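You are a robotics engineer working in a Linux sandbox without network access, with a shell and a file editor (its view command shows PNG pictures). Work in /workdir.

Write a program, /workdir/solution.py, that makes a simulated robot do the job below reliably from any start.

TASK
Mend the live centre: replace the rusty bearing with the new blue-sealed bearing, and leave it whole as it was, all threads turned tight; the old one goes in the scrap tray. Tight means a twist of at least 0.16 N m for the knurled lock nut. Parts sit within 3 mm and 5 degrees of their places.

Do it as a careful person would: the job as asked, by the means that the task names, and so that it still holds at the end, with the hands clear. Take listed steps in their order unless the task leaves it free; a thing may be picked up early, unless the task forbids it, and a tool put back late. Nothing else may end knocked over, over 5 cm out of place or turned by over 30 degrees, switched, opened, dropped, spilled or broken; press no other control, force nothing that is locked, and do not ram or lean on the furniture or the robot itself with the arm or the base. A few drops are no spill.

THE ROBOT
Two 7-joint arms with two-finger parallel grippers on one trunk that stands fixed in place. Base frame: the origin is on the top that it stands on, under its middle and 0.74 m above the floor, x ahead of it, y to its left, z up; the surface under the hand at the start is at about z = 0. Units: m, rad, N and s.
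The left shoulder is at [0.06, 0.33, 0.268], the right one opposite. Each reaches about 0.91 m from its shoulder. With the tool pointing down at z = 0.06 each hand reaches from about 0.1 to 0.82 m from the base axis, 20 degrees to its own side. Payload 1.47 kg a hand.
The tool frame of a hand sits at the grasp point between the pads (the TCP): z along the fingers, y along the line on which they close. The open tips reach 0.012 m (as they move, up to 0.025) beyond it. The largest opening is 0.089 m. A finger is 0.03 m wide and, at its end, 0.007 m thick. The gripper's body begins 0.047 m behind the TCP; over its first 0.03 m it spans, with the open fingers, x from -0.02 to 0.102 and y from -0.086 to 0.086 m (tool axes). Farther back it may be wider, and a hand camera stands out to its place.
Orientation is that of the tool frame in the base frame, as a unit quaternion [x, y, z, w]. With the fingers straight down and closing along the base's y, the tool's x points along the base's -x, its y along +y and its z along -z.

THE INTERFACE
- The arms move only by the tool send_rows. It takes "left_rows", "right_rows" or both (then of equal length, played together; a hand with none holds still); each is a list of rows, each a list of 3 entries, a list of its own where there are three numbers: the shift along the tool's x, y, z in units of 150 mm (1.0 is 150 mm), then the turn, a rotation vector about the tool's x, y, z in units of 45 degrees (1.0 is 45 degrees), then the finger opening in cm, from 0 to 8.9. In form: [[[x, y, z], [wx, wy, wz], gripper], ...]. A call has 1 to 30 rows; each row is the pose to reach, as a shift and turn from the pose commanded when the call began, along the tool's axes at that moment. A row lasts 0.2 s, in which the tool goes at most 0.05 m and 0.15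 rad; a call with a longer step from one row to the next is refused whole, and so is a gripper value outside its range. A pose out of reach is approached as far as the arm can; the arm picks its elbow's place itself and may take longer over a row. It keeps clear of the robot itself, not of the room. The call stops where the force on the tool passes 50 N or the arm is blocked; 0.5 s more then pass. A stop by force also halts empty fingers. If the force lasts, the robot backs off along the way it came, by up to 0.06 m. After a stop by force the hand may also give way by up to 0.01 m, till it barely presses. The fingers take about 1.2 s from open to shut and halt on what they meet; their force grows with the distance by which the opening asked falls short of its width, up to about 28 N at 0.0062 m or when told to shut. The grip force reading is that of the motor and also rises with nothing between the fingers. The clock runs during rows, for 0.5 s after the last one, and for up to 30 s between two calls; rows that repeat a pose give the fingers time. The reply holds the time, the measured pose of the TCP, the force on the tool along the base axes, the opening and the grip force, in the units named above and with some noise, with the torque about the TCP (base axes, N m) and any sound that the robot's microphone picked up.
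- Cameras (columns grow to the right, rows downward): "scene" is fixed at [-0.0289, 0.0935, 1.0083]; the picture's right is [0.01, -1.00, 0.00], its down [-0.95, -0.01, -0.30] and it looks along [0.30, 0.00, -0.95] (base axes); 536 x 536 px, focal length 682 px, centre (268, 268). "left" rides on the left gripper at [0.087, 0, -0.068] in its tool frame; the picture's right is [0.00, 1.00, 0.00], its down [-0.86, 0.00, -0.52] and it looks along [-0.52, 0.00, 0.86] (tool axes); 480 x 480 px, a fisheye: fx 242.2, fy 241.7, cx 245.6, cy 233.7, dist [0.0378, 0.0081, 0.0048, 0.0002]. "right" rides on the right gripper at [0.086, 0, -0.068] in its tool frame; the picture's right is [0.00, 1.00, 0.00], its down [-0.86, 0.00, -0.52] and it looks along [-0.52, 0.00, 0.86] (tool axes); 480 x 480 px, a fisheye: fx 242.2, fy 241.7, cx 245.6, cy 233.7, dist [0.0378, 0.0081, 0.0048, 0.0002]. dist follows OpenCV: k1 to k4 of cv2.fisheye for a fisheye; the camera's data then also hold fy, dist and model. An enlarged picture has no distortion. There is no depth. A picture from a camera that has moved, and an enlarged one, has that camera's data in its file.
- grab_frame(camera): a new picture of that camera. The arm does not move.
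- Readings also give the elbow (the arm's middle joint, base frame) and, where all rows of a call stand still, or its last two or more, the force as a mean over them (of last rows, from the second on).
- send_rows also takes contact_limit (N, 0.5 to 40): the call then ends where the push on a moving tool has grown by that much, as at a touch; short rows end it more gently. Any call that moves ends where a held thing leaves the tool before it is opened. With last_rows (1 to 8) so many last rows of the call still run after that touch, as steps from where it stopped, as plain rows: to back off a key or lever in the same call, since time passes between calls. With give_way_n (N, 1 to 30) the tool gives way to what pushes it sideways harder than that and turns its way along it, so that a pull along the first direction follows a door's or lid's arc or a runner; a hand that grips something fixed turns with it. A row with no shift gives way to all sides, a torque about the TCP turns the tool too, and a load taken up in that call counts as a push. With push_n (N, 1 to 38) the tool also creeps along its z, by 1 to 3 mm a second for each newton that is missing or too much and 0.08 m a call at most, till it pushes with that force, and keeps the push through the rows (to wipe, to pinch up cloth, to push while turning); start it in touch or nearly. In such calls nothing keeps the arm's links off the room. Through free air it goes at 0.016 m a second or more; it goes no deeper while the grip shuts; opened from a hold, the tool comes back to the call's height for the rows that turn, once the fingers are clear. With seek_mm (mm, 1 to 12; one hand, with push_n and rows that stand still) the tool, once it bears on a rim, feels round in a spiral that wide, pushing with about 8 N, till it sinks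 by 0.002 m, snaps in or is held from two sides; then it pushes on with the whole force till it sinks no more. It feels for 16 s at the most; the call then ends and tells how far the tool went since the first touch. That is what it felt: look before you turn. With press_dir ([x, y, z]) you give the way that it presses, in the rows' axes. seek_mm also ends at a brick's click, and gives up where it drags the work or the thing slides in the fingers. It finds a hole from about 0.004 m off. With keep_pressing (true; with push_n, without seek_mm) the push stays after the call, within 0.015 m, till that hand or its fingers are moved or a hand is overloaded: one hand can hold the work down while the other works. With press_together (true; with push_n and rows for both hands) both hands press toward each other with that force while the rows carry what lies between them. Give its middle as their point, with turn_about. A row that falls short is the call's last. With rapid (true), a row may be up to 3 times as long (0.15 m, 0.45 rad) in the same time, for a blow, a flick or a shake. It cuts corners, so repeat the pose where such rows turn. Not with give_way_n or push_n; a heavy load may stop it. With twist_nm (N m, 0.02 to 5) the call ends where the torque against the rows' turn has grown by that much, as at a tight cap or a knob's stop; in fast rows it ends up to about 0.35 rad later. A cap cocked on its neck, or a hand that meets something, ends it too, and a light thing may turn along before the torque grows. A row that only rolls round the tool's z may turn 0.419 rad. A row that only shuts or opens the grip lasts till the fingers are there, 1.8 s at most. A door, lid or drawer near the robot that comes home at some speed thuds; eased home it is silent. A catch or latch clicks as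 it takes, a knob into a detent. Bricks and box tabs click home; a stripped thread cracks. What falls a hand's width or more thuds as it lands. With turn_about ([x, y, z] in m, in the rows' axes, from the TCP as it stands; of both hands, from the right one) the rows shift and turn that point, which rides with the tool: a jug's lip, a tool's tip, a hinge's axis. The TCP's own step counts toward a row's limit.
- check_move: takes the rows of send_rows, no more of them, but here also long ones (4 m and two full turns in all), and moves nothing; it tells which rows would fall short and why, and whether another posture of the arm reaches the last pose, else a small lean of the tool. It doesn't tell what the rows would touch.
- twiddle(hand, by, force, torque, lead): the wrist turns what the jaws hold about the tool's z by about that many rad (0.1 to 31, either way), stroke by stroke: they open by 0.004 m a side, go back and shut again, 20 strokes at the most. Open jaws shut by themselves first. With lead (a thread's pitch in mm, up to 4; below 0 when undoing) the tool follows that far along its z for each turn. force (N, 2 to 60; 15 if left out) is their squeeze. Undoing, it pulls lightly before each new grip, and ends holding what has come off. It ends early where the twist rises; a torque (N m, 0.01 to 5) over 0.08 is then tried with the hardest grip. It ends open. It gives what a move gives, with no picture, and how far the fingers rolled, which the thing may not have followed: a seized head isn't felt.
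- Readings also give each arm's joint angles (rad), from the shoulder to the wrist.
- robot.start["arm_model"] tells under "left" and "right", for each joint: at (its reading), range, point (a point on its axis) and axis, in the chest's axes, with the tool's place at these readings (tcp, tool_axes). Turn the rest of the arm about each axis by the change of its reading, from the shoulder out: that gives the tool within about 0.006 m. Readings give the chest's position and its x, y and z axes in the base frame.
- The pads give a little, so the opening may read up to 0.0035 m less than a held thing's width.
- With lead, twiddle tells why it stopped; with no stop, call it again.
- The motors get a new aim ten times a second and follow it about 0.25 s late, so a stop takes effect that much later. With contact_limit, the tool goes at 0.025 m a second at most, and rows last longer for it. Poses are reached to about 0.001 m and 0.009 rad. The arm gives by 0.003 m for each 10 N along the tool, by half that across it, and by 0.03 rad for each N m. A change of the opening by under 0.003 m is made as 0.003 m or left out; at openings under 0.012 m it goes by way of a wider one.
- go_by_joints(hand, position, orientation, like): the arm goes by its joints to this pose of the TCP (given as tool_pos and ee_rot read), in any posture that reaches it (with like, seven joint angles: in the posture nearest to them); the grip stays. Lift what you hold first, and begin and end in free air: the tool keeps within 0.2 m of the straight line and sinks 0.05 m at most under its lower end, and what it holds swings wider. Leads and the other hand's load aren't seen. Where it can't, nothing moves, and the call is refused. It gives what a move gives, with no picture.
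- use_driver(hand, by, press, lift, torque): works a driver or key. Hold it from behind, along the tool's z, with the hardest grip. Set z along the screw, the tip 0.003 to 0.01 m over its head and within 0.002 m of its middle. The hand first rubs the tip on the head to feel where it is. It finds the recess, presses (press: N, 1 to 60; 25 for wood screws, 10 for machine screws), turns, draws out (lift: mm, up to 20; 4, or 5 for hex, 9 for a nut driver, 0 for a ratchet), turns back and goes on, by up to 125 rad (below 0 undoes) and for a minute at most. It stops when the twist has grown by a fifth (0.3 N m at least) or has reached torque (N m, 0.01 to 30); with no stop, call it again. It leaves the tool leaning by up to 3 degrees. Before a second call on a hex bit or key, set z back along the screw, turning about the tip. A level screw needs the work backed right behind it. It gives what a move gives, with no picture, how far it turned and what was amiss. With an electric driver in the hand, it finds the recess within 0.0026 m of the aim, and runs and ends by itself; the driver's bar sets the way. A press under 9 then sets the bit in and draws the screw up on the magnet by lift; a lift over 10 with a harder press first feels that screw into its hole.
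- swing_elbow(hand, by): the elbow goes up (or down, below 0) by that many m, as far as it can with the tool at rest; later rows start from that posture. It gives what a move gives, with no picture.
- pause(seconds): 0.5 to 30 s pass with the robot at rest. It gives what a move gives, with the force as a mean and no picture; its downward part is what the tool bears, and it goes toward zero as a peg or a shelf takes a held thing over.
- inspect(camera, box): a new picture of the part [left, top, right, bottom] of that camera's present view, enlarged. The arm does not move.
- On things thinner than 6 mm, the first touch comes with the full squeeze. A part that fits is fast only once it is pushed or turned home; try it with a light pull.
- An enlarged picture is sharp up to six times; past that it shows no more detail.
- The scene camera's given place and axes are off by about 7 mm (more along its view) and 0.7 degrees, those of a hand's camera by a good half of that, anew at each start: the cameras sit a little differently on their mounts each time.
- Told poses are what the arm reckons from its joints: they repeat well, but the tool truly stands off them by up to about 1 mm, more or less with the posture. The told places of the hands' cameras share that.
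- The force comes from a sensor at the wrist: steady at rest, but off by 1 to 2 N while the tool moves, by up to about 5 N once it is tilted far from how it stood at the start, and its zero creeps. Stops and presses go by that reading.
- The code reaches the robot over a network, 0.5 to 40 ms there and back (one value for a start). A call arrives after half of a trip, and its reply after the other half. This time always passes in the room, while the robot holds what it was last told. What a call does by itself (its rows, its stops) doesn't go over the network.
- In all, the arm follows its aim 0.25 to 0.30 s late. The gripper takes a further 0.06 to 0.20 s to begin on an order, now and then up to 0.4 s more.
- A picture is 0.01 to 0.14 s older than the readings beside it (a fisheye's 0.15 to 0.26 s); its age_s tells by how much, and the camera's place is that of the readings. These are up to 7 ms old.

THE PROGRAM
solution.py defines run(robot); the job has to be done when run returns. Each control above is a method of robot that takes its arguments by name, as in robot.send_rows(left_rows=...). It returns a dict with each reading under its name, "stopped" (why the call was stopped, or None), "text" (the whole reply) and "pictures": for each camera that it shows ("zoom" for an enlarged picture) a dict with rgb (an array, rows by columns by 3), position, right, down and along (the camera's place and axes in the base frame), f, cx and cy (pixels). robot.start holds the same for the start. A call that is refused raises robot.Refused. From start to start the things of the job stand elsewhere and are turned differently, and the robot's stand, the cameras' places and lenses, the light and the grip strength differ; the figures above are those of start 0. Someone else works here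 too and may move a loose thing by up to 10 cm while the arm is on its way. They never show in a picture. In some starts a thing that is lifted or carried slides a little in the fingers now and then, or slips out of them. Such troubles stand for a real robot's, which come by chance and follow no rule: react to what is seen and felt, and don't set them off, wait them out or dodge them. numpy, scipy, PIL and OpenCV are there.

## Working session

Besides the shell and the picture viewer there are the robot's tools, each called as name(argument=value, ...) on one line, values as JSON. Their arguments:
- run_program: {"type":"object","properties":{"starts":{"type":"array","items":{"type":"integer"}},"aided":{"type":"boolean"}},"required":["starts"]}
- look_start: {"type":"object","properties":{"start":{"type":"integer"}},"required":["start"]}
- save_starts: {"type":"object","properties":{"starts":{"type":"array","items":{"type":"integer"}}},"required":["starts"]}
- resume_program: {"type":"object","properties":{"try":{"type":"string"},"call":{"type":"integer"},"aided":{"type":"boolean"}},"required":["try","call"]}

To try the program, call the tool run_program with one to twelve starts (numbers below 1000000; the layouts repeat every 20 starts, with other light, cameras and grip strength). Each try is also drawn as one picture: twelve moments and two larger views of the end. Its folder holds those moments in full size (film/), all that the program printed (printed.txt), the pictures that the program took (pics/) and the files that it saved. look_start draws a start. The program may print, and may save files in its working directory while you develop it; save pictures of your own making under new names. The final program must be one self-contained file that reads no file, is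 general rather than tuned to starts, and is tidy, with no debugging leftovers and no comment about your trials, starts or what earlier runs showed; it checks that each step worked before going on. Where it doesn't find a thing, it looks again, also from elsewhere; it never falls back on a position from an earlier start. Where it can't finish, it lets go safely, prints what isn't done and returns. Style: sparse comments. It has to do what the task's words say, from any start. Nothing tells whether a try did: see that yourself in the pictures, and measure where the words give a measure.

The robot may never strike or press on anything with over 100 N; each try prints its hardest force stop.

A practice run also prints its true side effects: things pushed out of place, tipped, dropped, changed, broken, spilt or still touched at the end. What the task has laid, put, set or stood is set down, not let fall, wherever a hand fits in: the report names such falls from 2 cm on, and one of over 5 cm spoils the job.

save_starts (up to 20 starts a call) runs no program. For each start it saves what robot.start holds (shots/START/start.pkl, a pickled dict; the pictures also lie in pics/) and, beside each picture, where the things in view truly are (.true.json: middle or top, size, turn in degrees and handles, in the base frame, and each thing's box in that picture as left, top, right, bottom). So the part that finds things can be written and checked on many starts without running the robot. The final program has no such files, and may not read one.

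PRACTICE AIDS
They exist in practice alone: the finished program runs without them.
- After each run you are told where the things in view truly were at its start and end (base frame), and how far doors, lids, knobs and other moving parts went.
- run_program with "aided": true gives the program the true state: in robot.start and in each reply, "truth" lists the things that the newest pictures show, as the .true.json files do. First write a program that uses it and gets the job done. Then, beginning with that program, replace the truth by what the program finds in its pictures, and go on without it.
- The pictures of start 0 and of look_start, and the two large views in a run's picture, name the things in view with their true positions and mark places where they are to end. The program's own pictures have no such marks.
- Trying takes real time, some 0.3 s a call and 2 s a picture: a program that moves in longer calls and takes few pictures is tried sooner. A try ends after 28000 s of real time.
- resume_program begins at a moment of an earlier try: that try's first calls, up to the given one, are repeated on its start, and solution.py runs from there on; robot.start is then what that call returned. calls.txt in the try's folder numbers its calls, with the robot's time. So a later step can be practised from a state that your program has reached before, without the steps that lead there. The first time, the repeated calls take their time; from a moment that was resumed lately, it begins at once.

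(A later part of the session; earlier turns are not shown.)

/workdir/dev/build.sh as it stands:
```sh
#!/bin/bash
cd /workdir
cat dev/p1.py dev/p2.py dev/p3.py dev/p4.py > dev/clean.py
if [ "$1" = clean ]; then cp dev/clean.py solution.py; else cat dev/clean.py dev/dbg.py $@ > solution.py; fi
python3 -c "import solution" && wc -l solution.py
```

```bash
cd /workdir; cat dev/p4.py | head -420
```

```text
# ---------------------------------------------------------------- the job

HOVER = 0.112
STROKE = 2.5
QUARTER = np.pi / 2
TIGHT = 0.16
PITCHES = [0, -0.2, 0.2, -0.4, 0.4, -0.55, 0.55, -0.7, 0.7, -0.85, 0.85]
YAWS = rz(np.arange(16) * np.pi / 8)


def search(view, thing, middle, reach, avoid=()):
    """Scans the bench round a place for a thing that stands upright."""
    across = np.arange(-reach, reach, 0.008 if isinstance(thing, Box) else 0.0025)
    bases = lattice(middle[0] + across, middle[1] + across, [0.0]).reshape(-1, 3)
    for other in avoid:
        bases = bases[distance(bases, other.solid()) > 0.01]
    if isinstance(thing, Box):
        yaws = rz(np.arange(18) * np.pi / 18)
        return scan(view, thing, np.repeat(bases, len(yaws), 0), np.tile(yaws, (len(bases), 1, 1)))
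    sight = view.eye - bases
    return scan(view, thing, bases, rz(np.arctan2(sight[:, 1], sight[:, 0])))


def pick_poses(part, pitches):
    """Tool poses that take an upright part with the ends of the pads, and how much each is pitched."""
    rots = (YAWS[:, None] @ DOWN @ ry(np.array(pitches, float))).reshape(-1, 3, 3)
    slope = rots[:, 2, :1]
    pad = TIP * rots[:, :, 2] - 0.016 * slope * rots[:, :, 0]
    return part.base + UP * (part.hold - TIP + 0.015 * abs(slope) - 0.016 * slope ** 2) - pad, rots, abs(slope[:, 0])


def put_poses(grip, bases, frames):
    rots = frames @ grip[1].T
    return bases - rots @ grip[0], rots


class Job:
    def __init__(self, robot):
        self.link = Link(robot)
        self.arms = [Arm(self.link, name) for name in ('left', 'right')]
        self.things = make_things()
        self.plate, self.tray, self.spindle, self.cone, self.nut, self.red, self.spacer, self.rusty, self.blue = self.things
        self.stack = [self.spindle, self.rusty, self.spacer, self.red, self.nut, self.cone]
        self.arm = self.room = self.pilot = None
        self.zooms = []
        self.centred = False

    def steps(self):
        yield 'find the live centre', self.survey
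        for part in (self.cone, self.nut, self.red, self.spacer):
            yield f'take off the {part.name}', lambda part=part: self.persist(self.park, part)
        yield 'put the rusty bearing in the scrap tray', lambda: self.persist(self.scrap, self.rusty)
        for part in (self.blue, self.spacer, self.red, self.nut, self.cone):
            yield f'fit the {part.name}', lambda part=part: self.persist(self.fit_on, part)

    # Finding things

    def spot(self, thing, views, middle, reach):
        avoid = [other for other in self.things if other is not thing and other.base is not None
                 and other is not (self.arm and self.arm.held) and not (thing is self.tray and other is self.rusty)]
        score, base, frame = max((search(view, thing, middle, reach, avoid) for view in views), key=lambda hit: hit[0])
        if score > 0.48:
            thing.base, thing.frame = base, frame
        return score > 0.48

    def glance(self):
        scene = View(self.link('grab_frame', camera='scene')['pictures']['scene'])
        return [scene, *[arm.look() for arm in self.arms]]

    def survey(self):
        pictures = self.link.readings['pictures']
        views = [View(pictures['scene']), *[View(pictures[arm.name], arm.pose()) for arm in self.arms]]
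        for roll in (0.9, 0.9, 0.9, None):
            if self.spot(self.plate, views, [0.25, 0], 0.8):
                break
            if roll is None:
                raise Trouble('the live centre is not to be seen')
            for arm in self.arms:
                arm.line(arm.pos + 0.03 * UP, rz(-roll * arm.sign * np.sign(arm.read('joint angles')[6])) @ arm.rot)
            views = self.glance()
        self.room = Room(self.plate.base, self.arms)
        self.take_in(views)
        self.choose_arm()
        self.calibrate()

    def take_in(self, views):
        for view in views:
            self.room.add_view(view)
        self.set_axis(self.plate.base)
        for thing in (self.tray, self.blue):
            self.spot(thing, views, self.plate.base, 0.5)
        for thing in (self.plate, self.tray, self.blue):
            if thing.base is not None:
                self.room.account_for(thing.solid())
        self.room.raise_walls(self.plate, self.arms)

    def choose_arm(self):
        """Takes the arm that reaches everything most easily and moves the other one out of its way."""
        places = [thing.base for thing in (self.plate, self.tray, self.blue) if thing.base is not None]

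        def effort(arm):
            ranges = np.linalg.norm((places - arm.shoulder)[:, :2], axis=1)
            awkward = (ranges - 0.42) ** 2 + 5 * np.maximum(abs(ranges - 0.45) - 0.21, 0)
            return arm.effort(arm.posture(*pick_poses(self.rusty, [0])[:2])).min() + awkward.sum()

        self.arm, idle = sorted(self.arms, key=effort)
        self.pilot = Pilot(self.arm, idle, self.room, self.things)
        pilot = Pilot(idle, self.arm, self.room, self.things)
        headings = rz(np.linspace(-1.75, 1.75, 15))
        spots = np.repeat(idle.shoulder * [1, 1, 0] + headings @ [0.33, 0, 0.48], len(YAWS), 0)
        rots = np.tile(YAWS @ DOWN, (len(headings), 1, 1))
        joints = idle.posture(spots, rots)
        middles, radii = idle.spheres(joints, idle.opening)
        gap = np.min([distance(middles, rod(self.arm.shoulder + 0.2 * UP, place + 0.45 * UP, 0.0)) for place in places], 0)
        nearness = (np.maximum(0.45 + radii - gap, 0) ** 2).sum(-1)
        pilot.hover(spots, rots, 0.0, idle.opening, 5 * nearness)

    def tour(self, middle, headings, radius, height):
        """Yields views of a place from those of the headings that the hand can get to."""
        places = middle + rz(headings) @ [radius, 0, height]
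        rots = rz(headings + np.pi) @ DOWN
        joints = self.arm.posture(places, rots)
        cost = self.pilot.strain(joints, self.arm.opening)
        order = [k for k in np.argsort(joints[:, 6]) if cost[k] < max(2, np.sort(cost)[1] + 0.1)]
        gaps = abs(joints[order, 6] - self.arm.read('joint angles')[6])
        for k in order[::-1] if order and gaps[-1] < gaps[0] else order:
            if self.pilot.travel(places[k], rots[k]):
                view = self.arm.look()
                self.room.add_view(view)
                yield view

    def calibrate(self):
        """Finds the spindle's axis, and with it how the hand's camera sits on its mount."""
        arm, plate = self.arm, self.plate
        views, zooms = [], []
        for view in self.tour(plate.base, np.linspace(-1.75, 1.75, 5), 0.15, 0.34):
            views.append(view)
            zooms.append(arm.zoom(view, plate.base + 0.04 * UP, 0.1))
        if not views or not self.spot_plate(views):
            raise Trouble('the live centre is not to be seen from above')
        self.take_in(views)
        for view in self.tour(plate.base, np.arange(5) * np.pi * 0.4, 0.0, 0.17):
            zooms.append(arm.zoom(view, plate.base + 0.04 * UP, 0.095))

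        self.zooms = zooms
        share = self.fit_mount(0.02, (0.012, 0.008, 0.005, 0.003, 0.0015, 0.0015))
        if share < 0.4:
            raise Trouble('the live centre does not look as it should')
        for view in views:
            view.remount(arm.mount)
        self.take_in(views)
        return share

    def fit_mount(self, doubt, reaches):
        arm, plate = self.arm, self.plate

        def model(x):
            base = np.array([x[6], x[7], 0.0])
            for zoom in self.zooms:
                zoom.remount(x[:6])
            return [edge for zoom in self.zooms for edge in plate.edges(zoom, base, rz(x[8]) @ plate.frame)
                    + self.cone.edges(zoom, base + self.cone.seat * UP, np.eye(3))]

        spread = np.array([0.004] * 3 + [0.008] * 3 + [doubt, doubt, 0.2])
        x, share = fit(model, [*arm.mount, *plate.base[:2], 0], spread, reaches)
        arm.mount, plate.frame = x[:6], rz(x[8]) @ plate.frame
        self.set_axis(np.array([x[6], x[7], 0.0]))
        return share

    def set_axis(self, base):
        self.plate.base = base
        for part in self.stack:
            part.base, part.frame = base + part.seat * UP, np.eye(3)

    def spot_plate(self, views):
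        score, base, frame = max((search(view, self.plate, self.plate.base, 0.1) for view in views), key=lambda hit: hit[0])
        if score > 0.48:
            self.plate.base, self.plate.frame = base, frame
        return score > 0.48

    def pinpoint(self, thing, view):
        """Measures the place of a thing on the bench in an enlarged picture."""
        middle, _, half, radius = thing.solid()
        zoom = self.arm.zoom(view, middle, np.linalg.norm(half) + radius + 0.015)
        x, share = fit(lambda x: thing.edges(zoom, thing.base + [x[0], x[1], 0], rz(x[2]) @ thing.frame), np.zeros(3),
                       np.array([0.01, 0.01, 0.2 if isinstance(thing, Box) else 1e-4]), (0.006, 0.003, 0.0015, 0.001))
        if share > 0.35:
            thing.base, thing.frame = thing.base + [x[0], x[1], 0], rz(x[2]) @ thing.frame
        return share

    def locate(self, thing):
        """Looks for a thing near its last place, then from all round. Returns whether it was still in that place."""
        last = self.plate.base if thing.base is None else thing.base
        stand = self.arm.pos, self.arm.rot
        views = chain([self.arm.look()], self.tour(last * [1, 1, 0], np.arange(6) * np.pi / 3, 0.1, 0.32))
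        for view, reach in zip(views, chain([0.14], repeat(0.5))):
            if self.spot(thing, [view], last, reach) and self.pinpoint(thing, view) > 0.35:
                return np.linalg.norm(thing.base - last) < 0.012 and self.pilot.travel(*stand)
        raise Trouble(f'the {thing.name} is not to be found')

    # Handling parts

    def lower(self, pos, guarded=0.035, limit=5, step=0.003):
        """Goes forward to a place, the last part of the way by feel. Returns how far short of it the hand stopped."""
        arm = self.arm
        way = arm.rot[:, 2]
        if (pos - arm.pos) @ way < guarded or arm.line(pos - guarded * way):
            arm.line(pos, step=step, contact_limit=limit)
        return (pos - arm.pose()[0]) @ way

    def rise(self, height):
        self.arm.line(self.arm.pos - self.arm.rot[:, 2] * max(height - self.arm.pos[2], 0), step=0.015)

    def take(self, part, pos):
        arm = self.arm
        if self.lower(pos, part.height + 0.012) > 0.002:
            raise Mishap(f'the fingers met something on the way to the {part.name}')
        arm.still(opening=0.0)
        if not arm.grips(part):
            raise Mishap(f'the {part.name} is not between the fingers')
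        arm.held, self.centred = part, False
        arm.grip = arm.rot.T @ (part.base - arm.pos) * [1, 0, 1], arm.rot.T

    def centre(self, part):
        """Grips a standing part again after a quarter turn, which leaves it in the middle of the hand."""
        arm = self.arm
        first = arm.pose()[0]
        arm.opening = 2 * part.radius + 0.012
        arm.follow([(arm.pos, arm.rot, arm.opening), *self.roll(QUARTER)])
        arm.still(opening=0.0)
        second, rot = arm.pose()
        arm.grip, self.centred = (np.array([(first - second) @ rot[:, 0], 0, arm.grip[0][2]]), arm.rot.T), True

    def release(self):
        arm, part = self.arm, self.arm.held
        pos, rot = arm.pose()
        part.base, part.frame = pos + rot @ arm.grip[0], np.eye(3)
        arm.held = None
        arm.still(opening=2 * part.radius + 0.014)
        self.rise(HOVER + part.hold)

    def pull_off(self, part):
        arm = self.arm
        arm.still(1, 2 * part.radius + 0.016)
        places, rots, _ = pick_poses(part, [0])
        best = self.pilot.hover(places, rots, HOVER - part.base[2], arm.opening, spare=self.stack)
        self.take(part, places[best])
        self.stack.remove(part)
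        if not arm.line(places[best] + (HOVER - part.base[2]) * UP, step=0.005):
            raise Mishap(f'the {part.name} does not come off')

    def pick_up(self, part):
        arm = self.arm
        arm.still(1, min(2 * part.radius + 0.024, WIDEST))
        if part.base is None:
            self.locate(part)
        for _ in range(5):
            places, rots, pitch = pick_poses(part, PITCHES)
            turning = self.pilot.turning_cost(places, rots, QUARTER, 2 * part.radius + 0.012, [part]) + 100 * pitch
            best = self.pilot.hover(places, rots, HOVER, arm.opening, np.minimum(turning, 4 + 4 * pitch), [part])
            if self.locate(part):
                self.take(part, pick_poses(part, PITCHES)[0][best])
                if turning[best] < 4:
                    self.centre(part)
                self.rise(arm.pos[2] + HOVER)
                return
        raise Mishap(f'the {part.name} does not stay in its place')

    def fetch(self, part):
        if self.arm.held:
            return
        if part not in self.stack:
            self.pick_up(part)
        elif part is self.nut:
            self.unscrew()
        else:
            self.pull_off(part)

    def set_down(self, pos):
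        short = self.lower(pos + 0.004 * self.arm.rot[:, 2], 0.03, 4)
        if not 0.0005 < short < 0.014:
            raise Mishap(f'the {self.arm.held.name} was not felt to land')
        self.release()

    def park(self, part):
        arm = self.arm
        spots = self.plate.base + np.concatenate([ring(radius, count=24) for radius in np.arange(0.1, 0.32, 0.03)])
        others = [thing for thing in self.things if thing.base is not None and thing is not part]
        room = np.min([distance(spots, thing.solid()) - (0.03 if thing is self.cone else 0) for thing in others], 0)
        room = np.minimum(room, self.room.gap(spots + 0.01 * UP)) - part.radius - (0.03 if part is self.cone else 0)
        reach = np.linalg.norm((spots - arm.shoulder)[:, :2], axis=1)
        extra = (np.maximum(5 - 100 * room, 0) ** 2 + 10 * np.linalg.norm(spots - self.plate.base, axis=1)
                 + 40 * np.maximum(abs(reach - 0.45) - 0.15, 0))
        keep = np.argsort(extra)[:40]
        spots, frames = np.repeat(spots[keep], len(YAWS), 0), np.tile(YAWS, (len(keep), 1, 1))
        opening = 2 * part.radius + 0.024
        turning = self.pilot.turning_cost(spots + part.hold * UP, frames @ DOWN, QUARTER, opening, ())
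        extra = extra[keep] + np.minimum(turning.reshape(len(keep), -1).min(1), 20)
        places, rots = put_poses(arm.grip, spots, frames)
        best = self.pilot.hover(places, rots, HOVER, opening, np.repeat(extra, len(YAWS)))
        self.set_down(places[best])
        part.base[2] = 0.0

    def scrap(self, part):
        arm, tray = self.arm, self.tray
        if tray.base is None:
            self.locate(tray)
        for _ in range(5):
            leans = np.repeat([0, -0.15, 0.15, -0.3, 0.3, -0.45, 0.45], len(YAWS))
            frames = turn(leans[:, None] * unit(np.cross(UP, tray.base - arm.shoulder))) @ np.tile(YAWS, (7, 1, 1))
            floor = UP * (0.004 + part.radius * np.sin(abs(leans)))[:, None]
            places, rots = put_poses(arm.grip, tray.base + floor, frames)
            extra = 4 * abs(leans) + 2 * (rots[:, :, 1] @ tray.frame[:, 1]) ** 2
            best = self.pilot.hover(places, rots, HOVER, 2 * part.radius + 0.014, extra, [tray])
            if self.locate(tray):
                self.set_down(put_poses(arm.grip, tray.base + floor, frames)[0][best])
                if self.locate(tray):
                    return
                break
        raise Mishap('the scrap tray does not stay in its place')

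    def fit_on(self, part):
        if not self.centred:
            self.park(part)
            self.pick_up(part)
        self.centred = False
        if abs(self.arm.grip[1][0, 2]) > 0.05:
            raise Mishap(f'the {part.name} could not be taken from straight above')
        if part is self.nut:
            self.screw_on()
        else:
            self.slide_on(part)
        self.release()
        self.stack.append(part)
        part.base = self.plate.base + self.feel_height(part) * UP
        if abs(part.base[2] - part.seat) > 0.0025:
            raise Mishap(f'the {part.name} does not lie on its seat')

    def slide_on(self, part):
        arm = self.arm
        places, rots = put_poses(arm.grip, self.plate.base + part.seat * UP, YAWS)
        best = self.pilot.hover(places, rots, HOVER - part.seat, 2 * part.radius + 0.014, spare=self.stack)
        for _ in range(3):
            short = self.lower(places[best] - 0.003 * UP, 1, 8, 0.002)
            if short < 0.005:
                return
        if short > 0.011:
            raise Mishap(f'the {part.name} does not go down to its seat')

    def feel_height(self, part):
        """Sets the fingertips on a part, astride the spindle. Returns how high its underside lies."""
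        arm = self.arm
        arm.still(1, 0.023)
        seated = self.plate.base + (part.seat + part.shoulder + TIP) * UP
        lift = HOVER + 0.012 - part.seat - min(part.shoulder, 0.06)
        self.pilot.hover(np.tile(seated, (len(YAWS), 1)), YAWS @ DOWN, lift, arm.opening, spare=self.stack)
        short = self.lower(seated - 0.004 * UP, 1)
        self.rise(seated[2] + lift)
        return part.seat + short - 0.004

    # The nut

    def roll(self, angle, step=0.418, lead=0.0):
        """Poses that turn the hand about the upright, anticlockwise from above, rising by the lead at each turn."""
        arm = self.arm
        angles = np.linspace(0, angle, int(abs(angle) / step) + 2)[1:]
        return [(arm.pos + lead * a / (2 * np.pi) * UP, rz(a) @ arm.rot, arm.opening) for a in angles]

    def hover_for_nut(self, angle):
        """Goes over the spindle, turned so that the wrist is free for a stroke."""
        arm, nut = self.arm, self.nut
        rots = YAWS @ DOWN
        places = self.plate.base + nut.seat * UP - rots @ (arm.grip[0] if arm.held else nut.hold * UP)
        turning = self.pilot.turning_cost(places, rots, angle, 0.045, self.stack)
        self.pilot.hover(places, rots, HOVER - nut.seat, 0.045, turning, self.stack)

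    def regrip(self, rot, height):
        """Opens the hand, turns it back and shuts it on the nut again. Returns the force and twist while it was open."""
        arm = self.arm
        arm.opening = 2 * self.nut.radius + 0.012
        back = self.roll(Rotation.from_matrix(rot @ arm.rot.T).as_rotvec()[2])
        pos = self.plate.base + (height + self.nut.hold) * UP
        arm.follow([(arm.pos, arm.rot, arm.opening), *back, (pos, rot, arm.opening)])
        zero = arm.read('wrist_force')[2], arm.read('ft_torque')[2]
        arm.still(1, 0.0)
        return zero

    def unscrew(self):
        arm, nut = self.arm, self.nut
        arm.still(1, 2 * nut.radius + 0.014)
        self.hover_for_nut(STROKE)
        start, weight = arm.rot, arm.read('wrist_force')[2]
        self.take(nut, nut.base + nut.hold * UP)
        height, centres = nut.base[2], []
        for stroke in range(26):
            before = arm.pose()[0]
            poses = self.roll(STROKE, 0.418 if stroke else 0.12, PITCH)
            arm.follow([*poses, *[(poses[-1][0] + 0.003 * UP, *poses[-1][1:])] * 3])
            height = min(height + PITCH * STROKE / (2 * np.pi), SPINDLE_TOP)
            if weight - arm.read('wrist_force')[2] < 3 and arm.line(arm.pos + 0.012 * UP, step=0.002, contact_limit=6):
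                self.stack.remove(nut)
                arm.grip = nut.hold * UP, arm.rot.T
                self.fit_mount(1e-6, (0.003, 0.0015, 0.0015))
                self.rise(HOVER + nut.hold)
                return
            # A nut that sits off the hand's axis leads the hand round the spindle's.
            after, rot = arm.pose()
            chord = start[:, 0] - rot[:, 0]
            offset = (after - before) @ chord / (chord @ chord)
            centres.append((before + after + offset * (start[:, 0] + rot[:, 0])) / 2)
            self.set_axis(np.mean(centres[len(centres) // 2:], 0) * [1, 1, 0])
            weight, _ = self.regrip(start, height)
        raise Trouble('the lock nut does not come off')

    def screw_on(self):
        arm, nut = self.arm, self.nut
        self.hover_for_nut(-STROKE)
        start, height = arm.rot, SPINDLE_TOP
```

```bash
cd /workdir; cat dev/p4.py | tail -n +421; cat dev/dbg.py
```

```text
        self.lower(arm.pos + (SPINDLE_TOP - 0.004 - HOVER) * UP, 1, 4, 0.002)
        for stroke in range(26):
            free = arm.follow(self.roll(-STROKE, 0.418 if stroke else 0.1, PITCH), twist_nm=0.12)
            height = max(height - free * PITCH * STROKE / (2 * np.pi), nut.seat)
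            _, zero = self.regrip(start, height)
            if not free:
                if self.tighten(zero):
                    return
                self.regrip(start, height)
        self.release()
        self.stack.append(nut)
        nut.base = self.plate.base + self.feel_height(nut) * UP
        raise Mishap('the lock nut does not come tight')

    def tighten(self, zero):
        """Turns on in small steps and reads the twist at rest. Returns whether the nut has borne enough of it."""
        most = 0.0
        for _ in range(35):
            self.arm.follow(self.roll(-0.04) * 3)
            most = max(most, self.arm.read('ft_torque')[2] - zero)
            if most > 2 * TIGHT:
                break
        print(f'The lock nut has taken {most:.2f} N m.')
        return most > 1.4 * TIGHT

    # Seeing it through

    def persist(self, step, part):
        for _ in range(6):
            try:
                self.fetch(part)
                step(part)
                return
            except Mishap as mishap:
                print(f'Trying again: {mishap}.')
                self.recover(part)
        raise Trouble(f'the {part.name} could not be handled')

    def recover(self, part):
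        arm = self.arm
        if not arm.held:
            arm.still(1, min(2 * part.radius + 0.024, WIDEST))
        self.rise(HOVER + part.hold)

    def withdraw(self):
        if self.arm:
            self.rise(0.22)


def run(robot):
    job = Job(robot)
    steps = list(job.steps())
    try:
        while steps:
            steps[0][1]()
            steps.pop(0)
        print('The live centre is mended.')
    except (Trouble, Mishap, robot.Refused) as trouble:
        print(f'Giving up: {trouble}. Not done: {"; ".join(name for name, _ in steps)}.')
    job.withdraw()


# ======== DEBUG TAIL
import functools, pickle, traceback
np.set_printoptions(precision=4, suppress=True, linewidth=200)
TRUE = {}
JOB = []
VERBOSE = 1
SAVE = 0
_T0 = time.time()
def _key(name):
    for k in ('cone', 'blue', 'rusty', 'spacer', 'nut', 'tray', 'leaflet'):
        if k in name: return k
    return 'red' if 'bearing' in name else name
def _absorb(reply):
    for t in reply.get('truth', []) or []:
        if 'centre' in t: TRUE[_key(t['name'])] = dict(t, clock=JOB[0].link.readings['clock'] if JOB else 0)
_call = Link.__call__
def _logged(self, control, **a):
    if time.time() - _T0 > 2400: raise SystemExit('real time')
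    try: r = _call(self, control, **a)
    except self.robot.Refused as e:
        self.calls_left += 1
        print('      REFUSED', control, e); raise
    _absorb(r)
    if SAVE and control in ('grab_frame', 'inspect'):
        pickle.dump(dict(pictures=r['pictures'], truth=r.get('truth'), pose=JOB[0].arm.pose(), mount=JOB[0].arm.mount, things=[(t.base, t.frame) for t in JOB[0].things],
                         stack=[JOB[0].things.index(t) for t in JOB[0].stack]), open('shot_%d.pkl' % (1500 - self.calls_left), 'wb'))
    n = 1500 - self.calls_left
    if control in ('send_rows', 'go_by_joints') and (VERBOSE or r['stopped']):
        h = a.get('hand') or ('left' if 'left_rows' in a else 'right')
        R = Rotation.from_quat(r[h + '_ee_rot']).as_matrix()
        print('      #%d %.1f %s%s p=%s yaw=%.0f tilt=%.1f F=%s Tz=%.3f w=%.4f %s %s' % (n, r['clock'], control[:4], len(a.get(h + '_rows', [])) or '', r[h + '_tool_pos'],
              np.degrees(np.arctan2(R[1, 0], R[0, 0])), np.degrees(np.arccos(min(1, -R[2, 2]))), r[h + '_wrist_force'], r[h + '_ft_torque'][2], r[h + '_grip_width'],
              {k: v for k, v in a.items() if k in ('contact_limit', 'twist_nm', 'push_n', 'seek_mm')} or '', (r['stopped'] or '')[:60]))
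    if control == 'check_move' and 'every row is in reach' not in r['text']: print('      CHECK', r['text'][:300])
    for line in r['text'].split('\n'):
        if any(w in line.lower() for w in ('sound', 'heard', 'thud', 'crack', 'click', 'microphone')): print('      SOUND', line)
    return r
Link.__call__ = _logged
def _cmp(thing):
    t = TRUE.get(_key(thing.name))
    if t is None or thing.base is None: return ''
    return 'est %s true %s tilt %s z %s @%.0f err %s' % (thing.base, t['centre'], t['tilt'], t['foot_top_z'], t['clock'], np.round((thing.solid()[0] - t['centre']) * 1000, 1))
def _wrap(cls, name, after=None):
    f = getattr(cls, name)
    @functools.wraps(f)
    def g(self, *a, **k):
        th = a[0] if a and isinstance(a[0], (Part, Box)) else None
        if after is None: print('>>', name, th.name if th else '', 't=%.0f' % JOB[0].link.readings['clock'], '#%d' % (1500 - JOB[0].link.calls_left))
        r = f(self, *a, **k)
        if after: after(self, r, th, a)
        return r
    setattr(cls, name, g)
_init = Job.__init__
def _newinit(self, robot):
    _init(self, robot); JOB[:] = [self]; _absorb(robot.start)
Job.__init__ = _newinit
for _n in ('pull_off', 'pick_up', 'park', 'scrap', 'fit_on', 'unscrew', 'screw_on', 'recover', 'centre'): _wrap(Job, _n)
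_wrap(Job, 'spot', lambda s, r, th, a: print('   spot', th.name, r, _cmp(th)))
_wrap(Job, 'pinpoint', lambda s, r, th, a: print('   pinpoint', th.name, r, _cmp(th)))
def _cal(s, r, th, a):
    print('   calibrated', s.arm.name, r, s.arm.mount, _cmp(s.cone), 'walls', s.room.walls)
    s.room.gap(np.zeros((1, 3)))
    h = ((s.room.field < 0) * np.arange(1, s.room.free.shape[2] + 1)).max(2)
    cv2.imwrite('room.png', cv2.resize(cv2.applyColorMap((h[::-1, ::-1] * 9).astype(np.uint8), cv2.COLORMAP_JET), None, fx=4, fy=4, interpolation=0))
_wrap(Job, 'calibrate', _cal)
_wrap(Pilot, 'hover', lambda s, r, th, a: print('   hover', s.arm.name, s.arm.pos, 'strain %.2f' % s.cost(a[0][r], a[1][r], a[3], s.things), 'q', s.arm.read('joint angles')))

_wrap(Job, 'fit_mount', lambda s, r, th, a: print('   mount', r, s.arm.mount, s.plate.base))
_wrap(Job, 'feel_height', lambda s, r, th, a: print('   felt', th.name, '%.1f mm over its seat' % (1000 * (r - th.seat))))
def save_state(j):
    a = j.arm
    d = dict(things=[(t.base, t.frame) for t in j.things], stack=[j.things.index(t) for t in j.stack], arm=a.name,
             arms=[(b.mount, b.pos, b.rot, b.opening, b.held and j.things.index(b.held), b.grip) for b in j.arms],
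             free=np.packbits(j.room.free), walls=j.room.walls, mid=j.room.cells[0, 0, 0] + 0.6, model=j.link.readings['arm_model'], left=j.link.calls_left, centred=j.centred,
             readings={k: v for k, v in j.link.readings.items() if k != 'pictures'})
    pickle.dump(d, open('state_%d.pkl' % (1500 - j.link.calls_left), 'wb'))
def load_state(robot, f):
    d = pickle.load(open(f, 'rb'))
    class Shim:
        start = dict(d['readings'], **robot.start)
        def __getattr__(s, k): return getattr(robot, k)
    j = Job(Shim()); j.link.calls_left = d['left']
    for t, (b, fr) in zip(j.things, d['things']): t.base, t.frame = b, fr
    j.stack = [j.things[k] for k in d['stack']]
    for b, (m, p, r, o, h, g) in zip(j.arms, d['arms']): b.mount, b.pos, b.rot, b.opening, b.held, b.grip = m, p, r, o, h and j.things[h], g
    j.arm, idle = sorted(j.arms, key=lambda b: b.name != d['arm'])
    j.room = Room(d['mid'], j.arms); j.room.free = np.unpackbits(d['free'])[:j.room.free.size].reshape(j.room.free.shape) > 0; j.room.walls = d['walls']
    j.pilot = Pilot(j.arm, idle, j.room, j.things); j.zooms = []; j.centred = d.get('centred', False)
    return j
def peek(j, tag=''):
    j.arm.look(); a = j.arm
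    if a.held:
        pos, rot = a.pose(); t = TRUE.get(_key(a.held.name))
        mid = pos + rot @ (a.grip[0] + a.grip[1][:, 2] * a.held.height / 2)
        print('   PEEK', tag, a.held.name, 'true-expected (tool axes, mm)', np.round(rot.T @ (t['centre'] - mid) * 1000, 1), 'tilt', t['tilt'], 'z', t['foot_top_z'], '@%.0f' % t['clock'])
_fetch = Job.fetch
def _newfetch(self, part):
    save_state(self); _fetch(self, part); save_state(self)
Job.fetch = _newfetch
_hover = Pilot.hover
def _newhover(self, *a, **k):
    r = _hover(self, *a, **k)
    if self.arm.held and 'truth' in self.arm.link.readings: peek(JOB[0])
    return r
Pilot.hover = _newhover
```

```bash
cd /workdir; dev/build.sh; cat dev/x1.py; cat dev/seed.sh; cat dev/load.py dev/mk.py dev/mont.py; nproc
```

```text
1157 solution.py
def run(robot):
    global VERBOSE, SAVE
    VERBOSE = 0
    j = load_state(robot, '/workdir/runs/012_start8/state_%d.pkl' % K)
    arm = j.arm
    rng = np.random.default_rng(SEED)
    parts = [j.blue, j.spacer, j.red, j.nut, j.cone]
    for part in [parts[k] for k in rng.permutation(4)] + [j.cone]:
        home = part.base.copy()
        try:
            j.centre = lambda part: None
            j.pick_up(part)
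            way = unit(home - j.plate.base)
            d = rng.choice([0.0, rng.uniform(0.01, 0.07), rng.uniform(0.03, 0.08), rng.uniform(0.08, 0.2)])
            if part is j.cone: d = rng.uniform(0.1, 0.2); way = unit(np.array([0.3, 1, 0]))
            h = rng.uniform(0.112, 0.2)
            speed = rng.choice([0, 0.02, 0.04]) * rng.choice([-1, 1]) * (d > 0)
            at = j.plate.base + d * way + (h + part.hold) * UP
            j.pilot.travel(at - 3 * speed * way, arm.rot)
            arm.held = None
            arm.follow([(at + (k - 2) * speed * way, arm.rot, 0.0 if k < 1 else 2 * part.radius + 0.004) for k in range(5)])
            arm.still(5)
            arm.look()
            print('DROP', part.name, 'd %.3f h %.3f v %.2f' % (d, h, speed), 'from', at, TRUE[_key(part.name)])
            part.base = np.array(TRUE[_key(part.name)]['centre']) * [1, 1, 0]
        except (Mishap, Trouble) as e:
            print('FAIL', e)
    arm.still(1, 0.06)
    SAVE = 1
    for v in j.tour(j.plate.base, np.arange(6) * np.pi / 3, 0.1, 0.26): pass
    for part in parts:
        for v in j.tour(part.base, rng.uniform(0, 6.3) + np.arange(2) * np.pi, 0.0, 0.15):
            arm.zoom(v, part.base + 0.02 * UP, 0.07)
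    for part in parts: print('END', TRUE[_key(part.name)])
#!/bin/bash
cd /workdir; echo "$1" > dev/x0.py; dev/build.sh dev/x0.py ${2:-dev/x1.py}
import json, cv2, numpy as np
def load(path):
    path = path.replace('.png', '')
    p = json.load(open(path + '.json'))
    p = {k: (np.array(v) if isinstance(v, list) else v) for k, v in p.items()}
    p['rgb'] = cv2.imread(path + '.png')[..., ::-1].copy()
    return p
def truth(i):
    T = {}
    for c in ('scene', 'left', 'right'):
        for t in json.load(open(f'/workdir/shots/{i}/pics/000_{c}.true.json'))['things']: T[t['name']] = t
    return T

def tool_of(p):
    A=np.array([p['right'],p['down'],p['along']]).T
    C=np.array([[0,1,0],[-0.8565,0,-0.5161],[-0.5161,0,0.8565]]).T
    u,s,vt=np.linalg.svd(A@C.T); R=u@vt
    return p['position']-R@np.array([0.0867,0,-0.068]),R
def mkview(f,**k):
    p=load(f)
    return View(p) if 'scene' in f else View(p,tool_of(p),**k)
import sys, cv2, numpy as np
def mont(files, out, cols=3, size=480, label=True):
    ims=[]
    for f in files:
        im=cv2.imread(f) if isinstance(f,str) else f
        s=size/max(im.shape[:2])
        im=cv2.resize(im,None,fx=s,fy=s,interpolation=cv2.INTER_AREA if s<1 else cv2.INTER_CUBIC)
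        t=np.zeros((size,size,3),np.uint8); t[:im.shape[0],:im.shape[1]]=im[:size,:size]
        if label and isinstance(f,str): cv2.putText(t,'/'.join(f.split('/')[-3:]).replace('pics/','').replace('.png',''),(3,14),0,0.45,(0,255,255),1)
        ims.append(t)
    while len(ims)%cols: ims.append(np.zeros_like(ims[0]))
    cv2.imwrite(out,np.vstack([np.hstack(ims[k:k+cols]) for k in range(0,len(ims),cols)]))
if __name__=='__main__':
    mont(sys.argv[4:],sys.argv[1],int(sys.argv[2]),int(sys.argv[3]))
2
```

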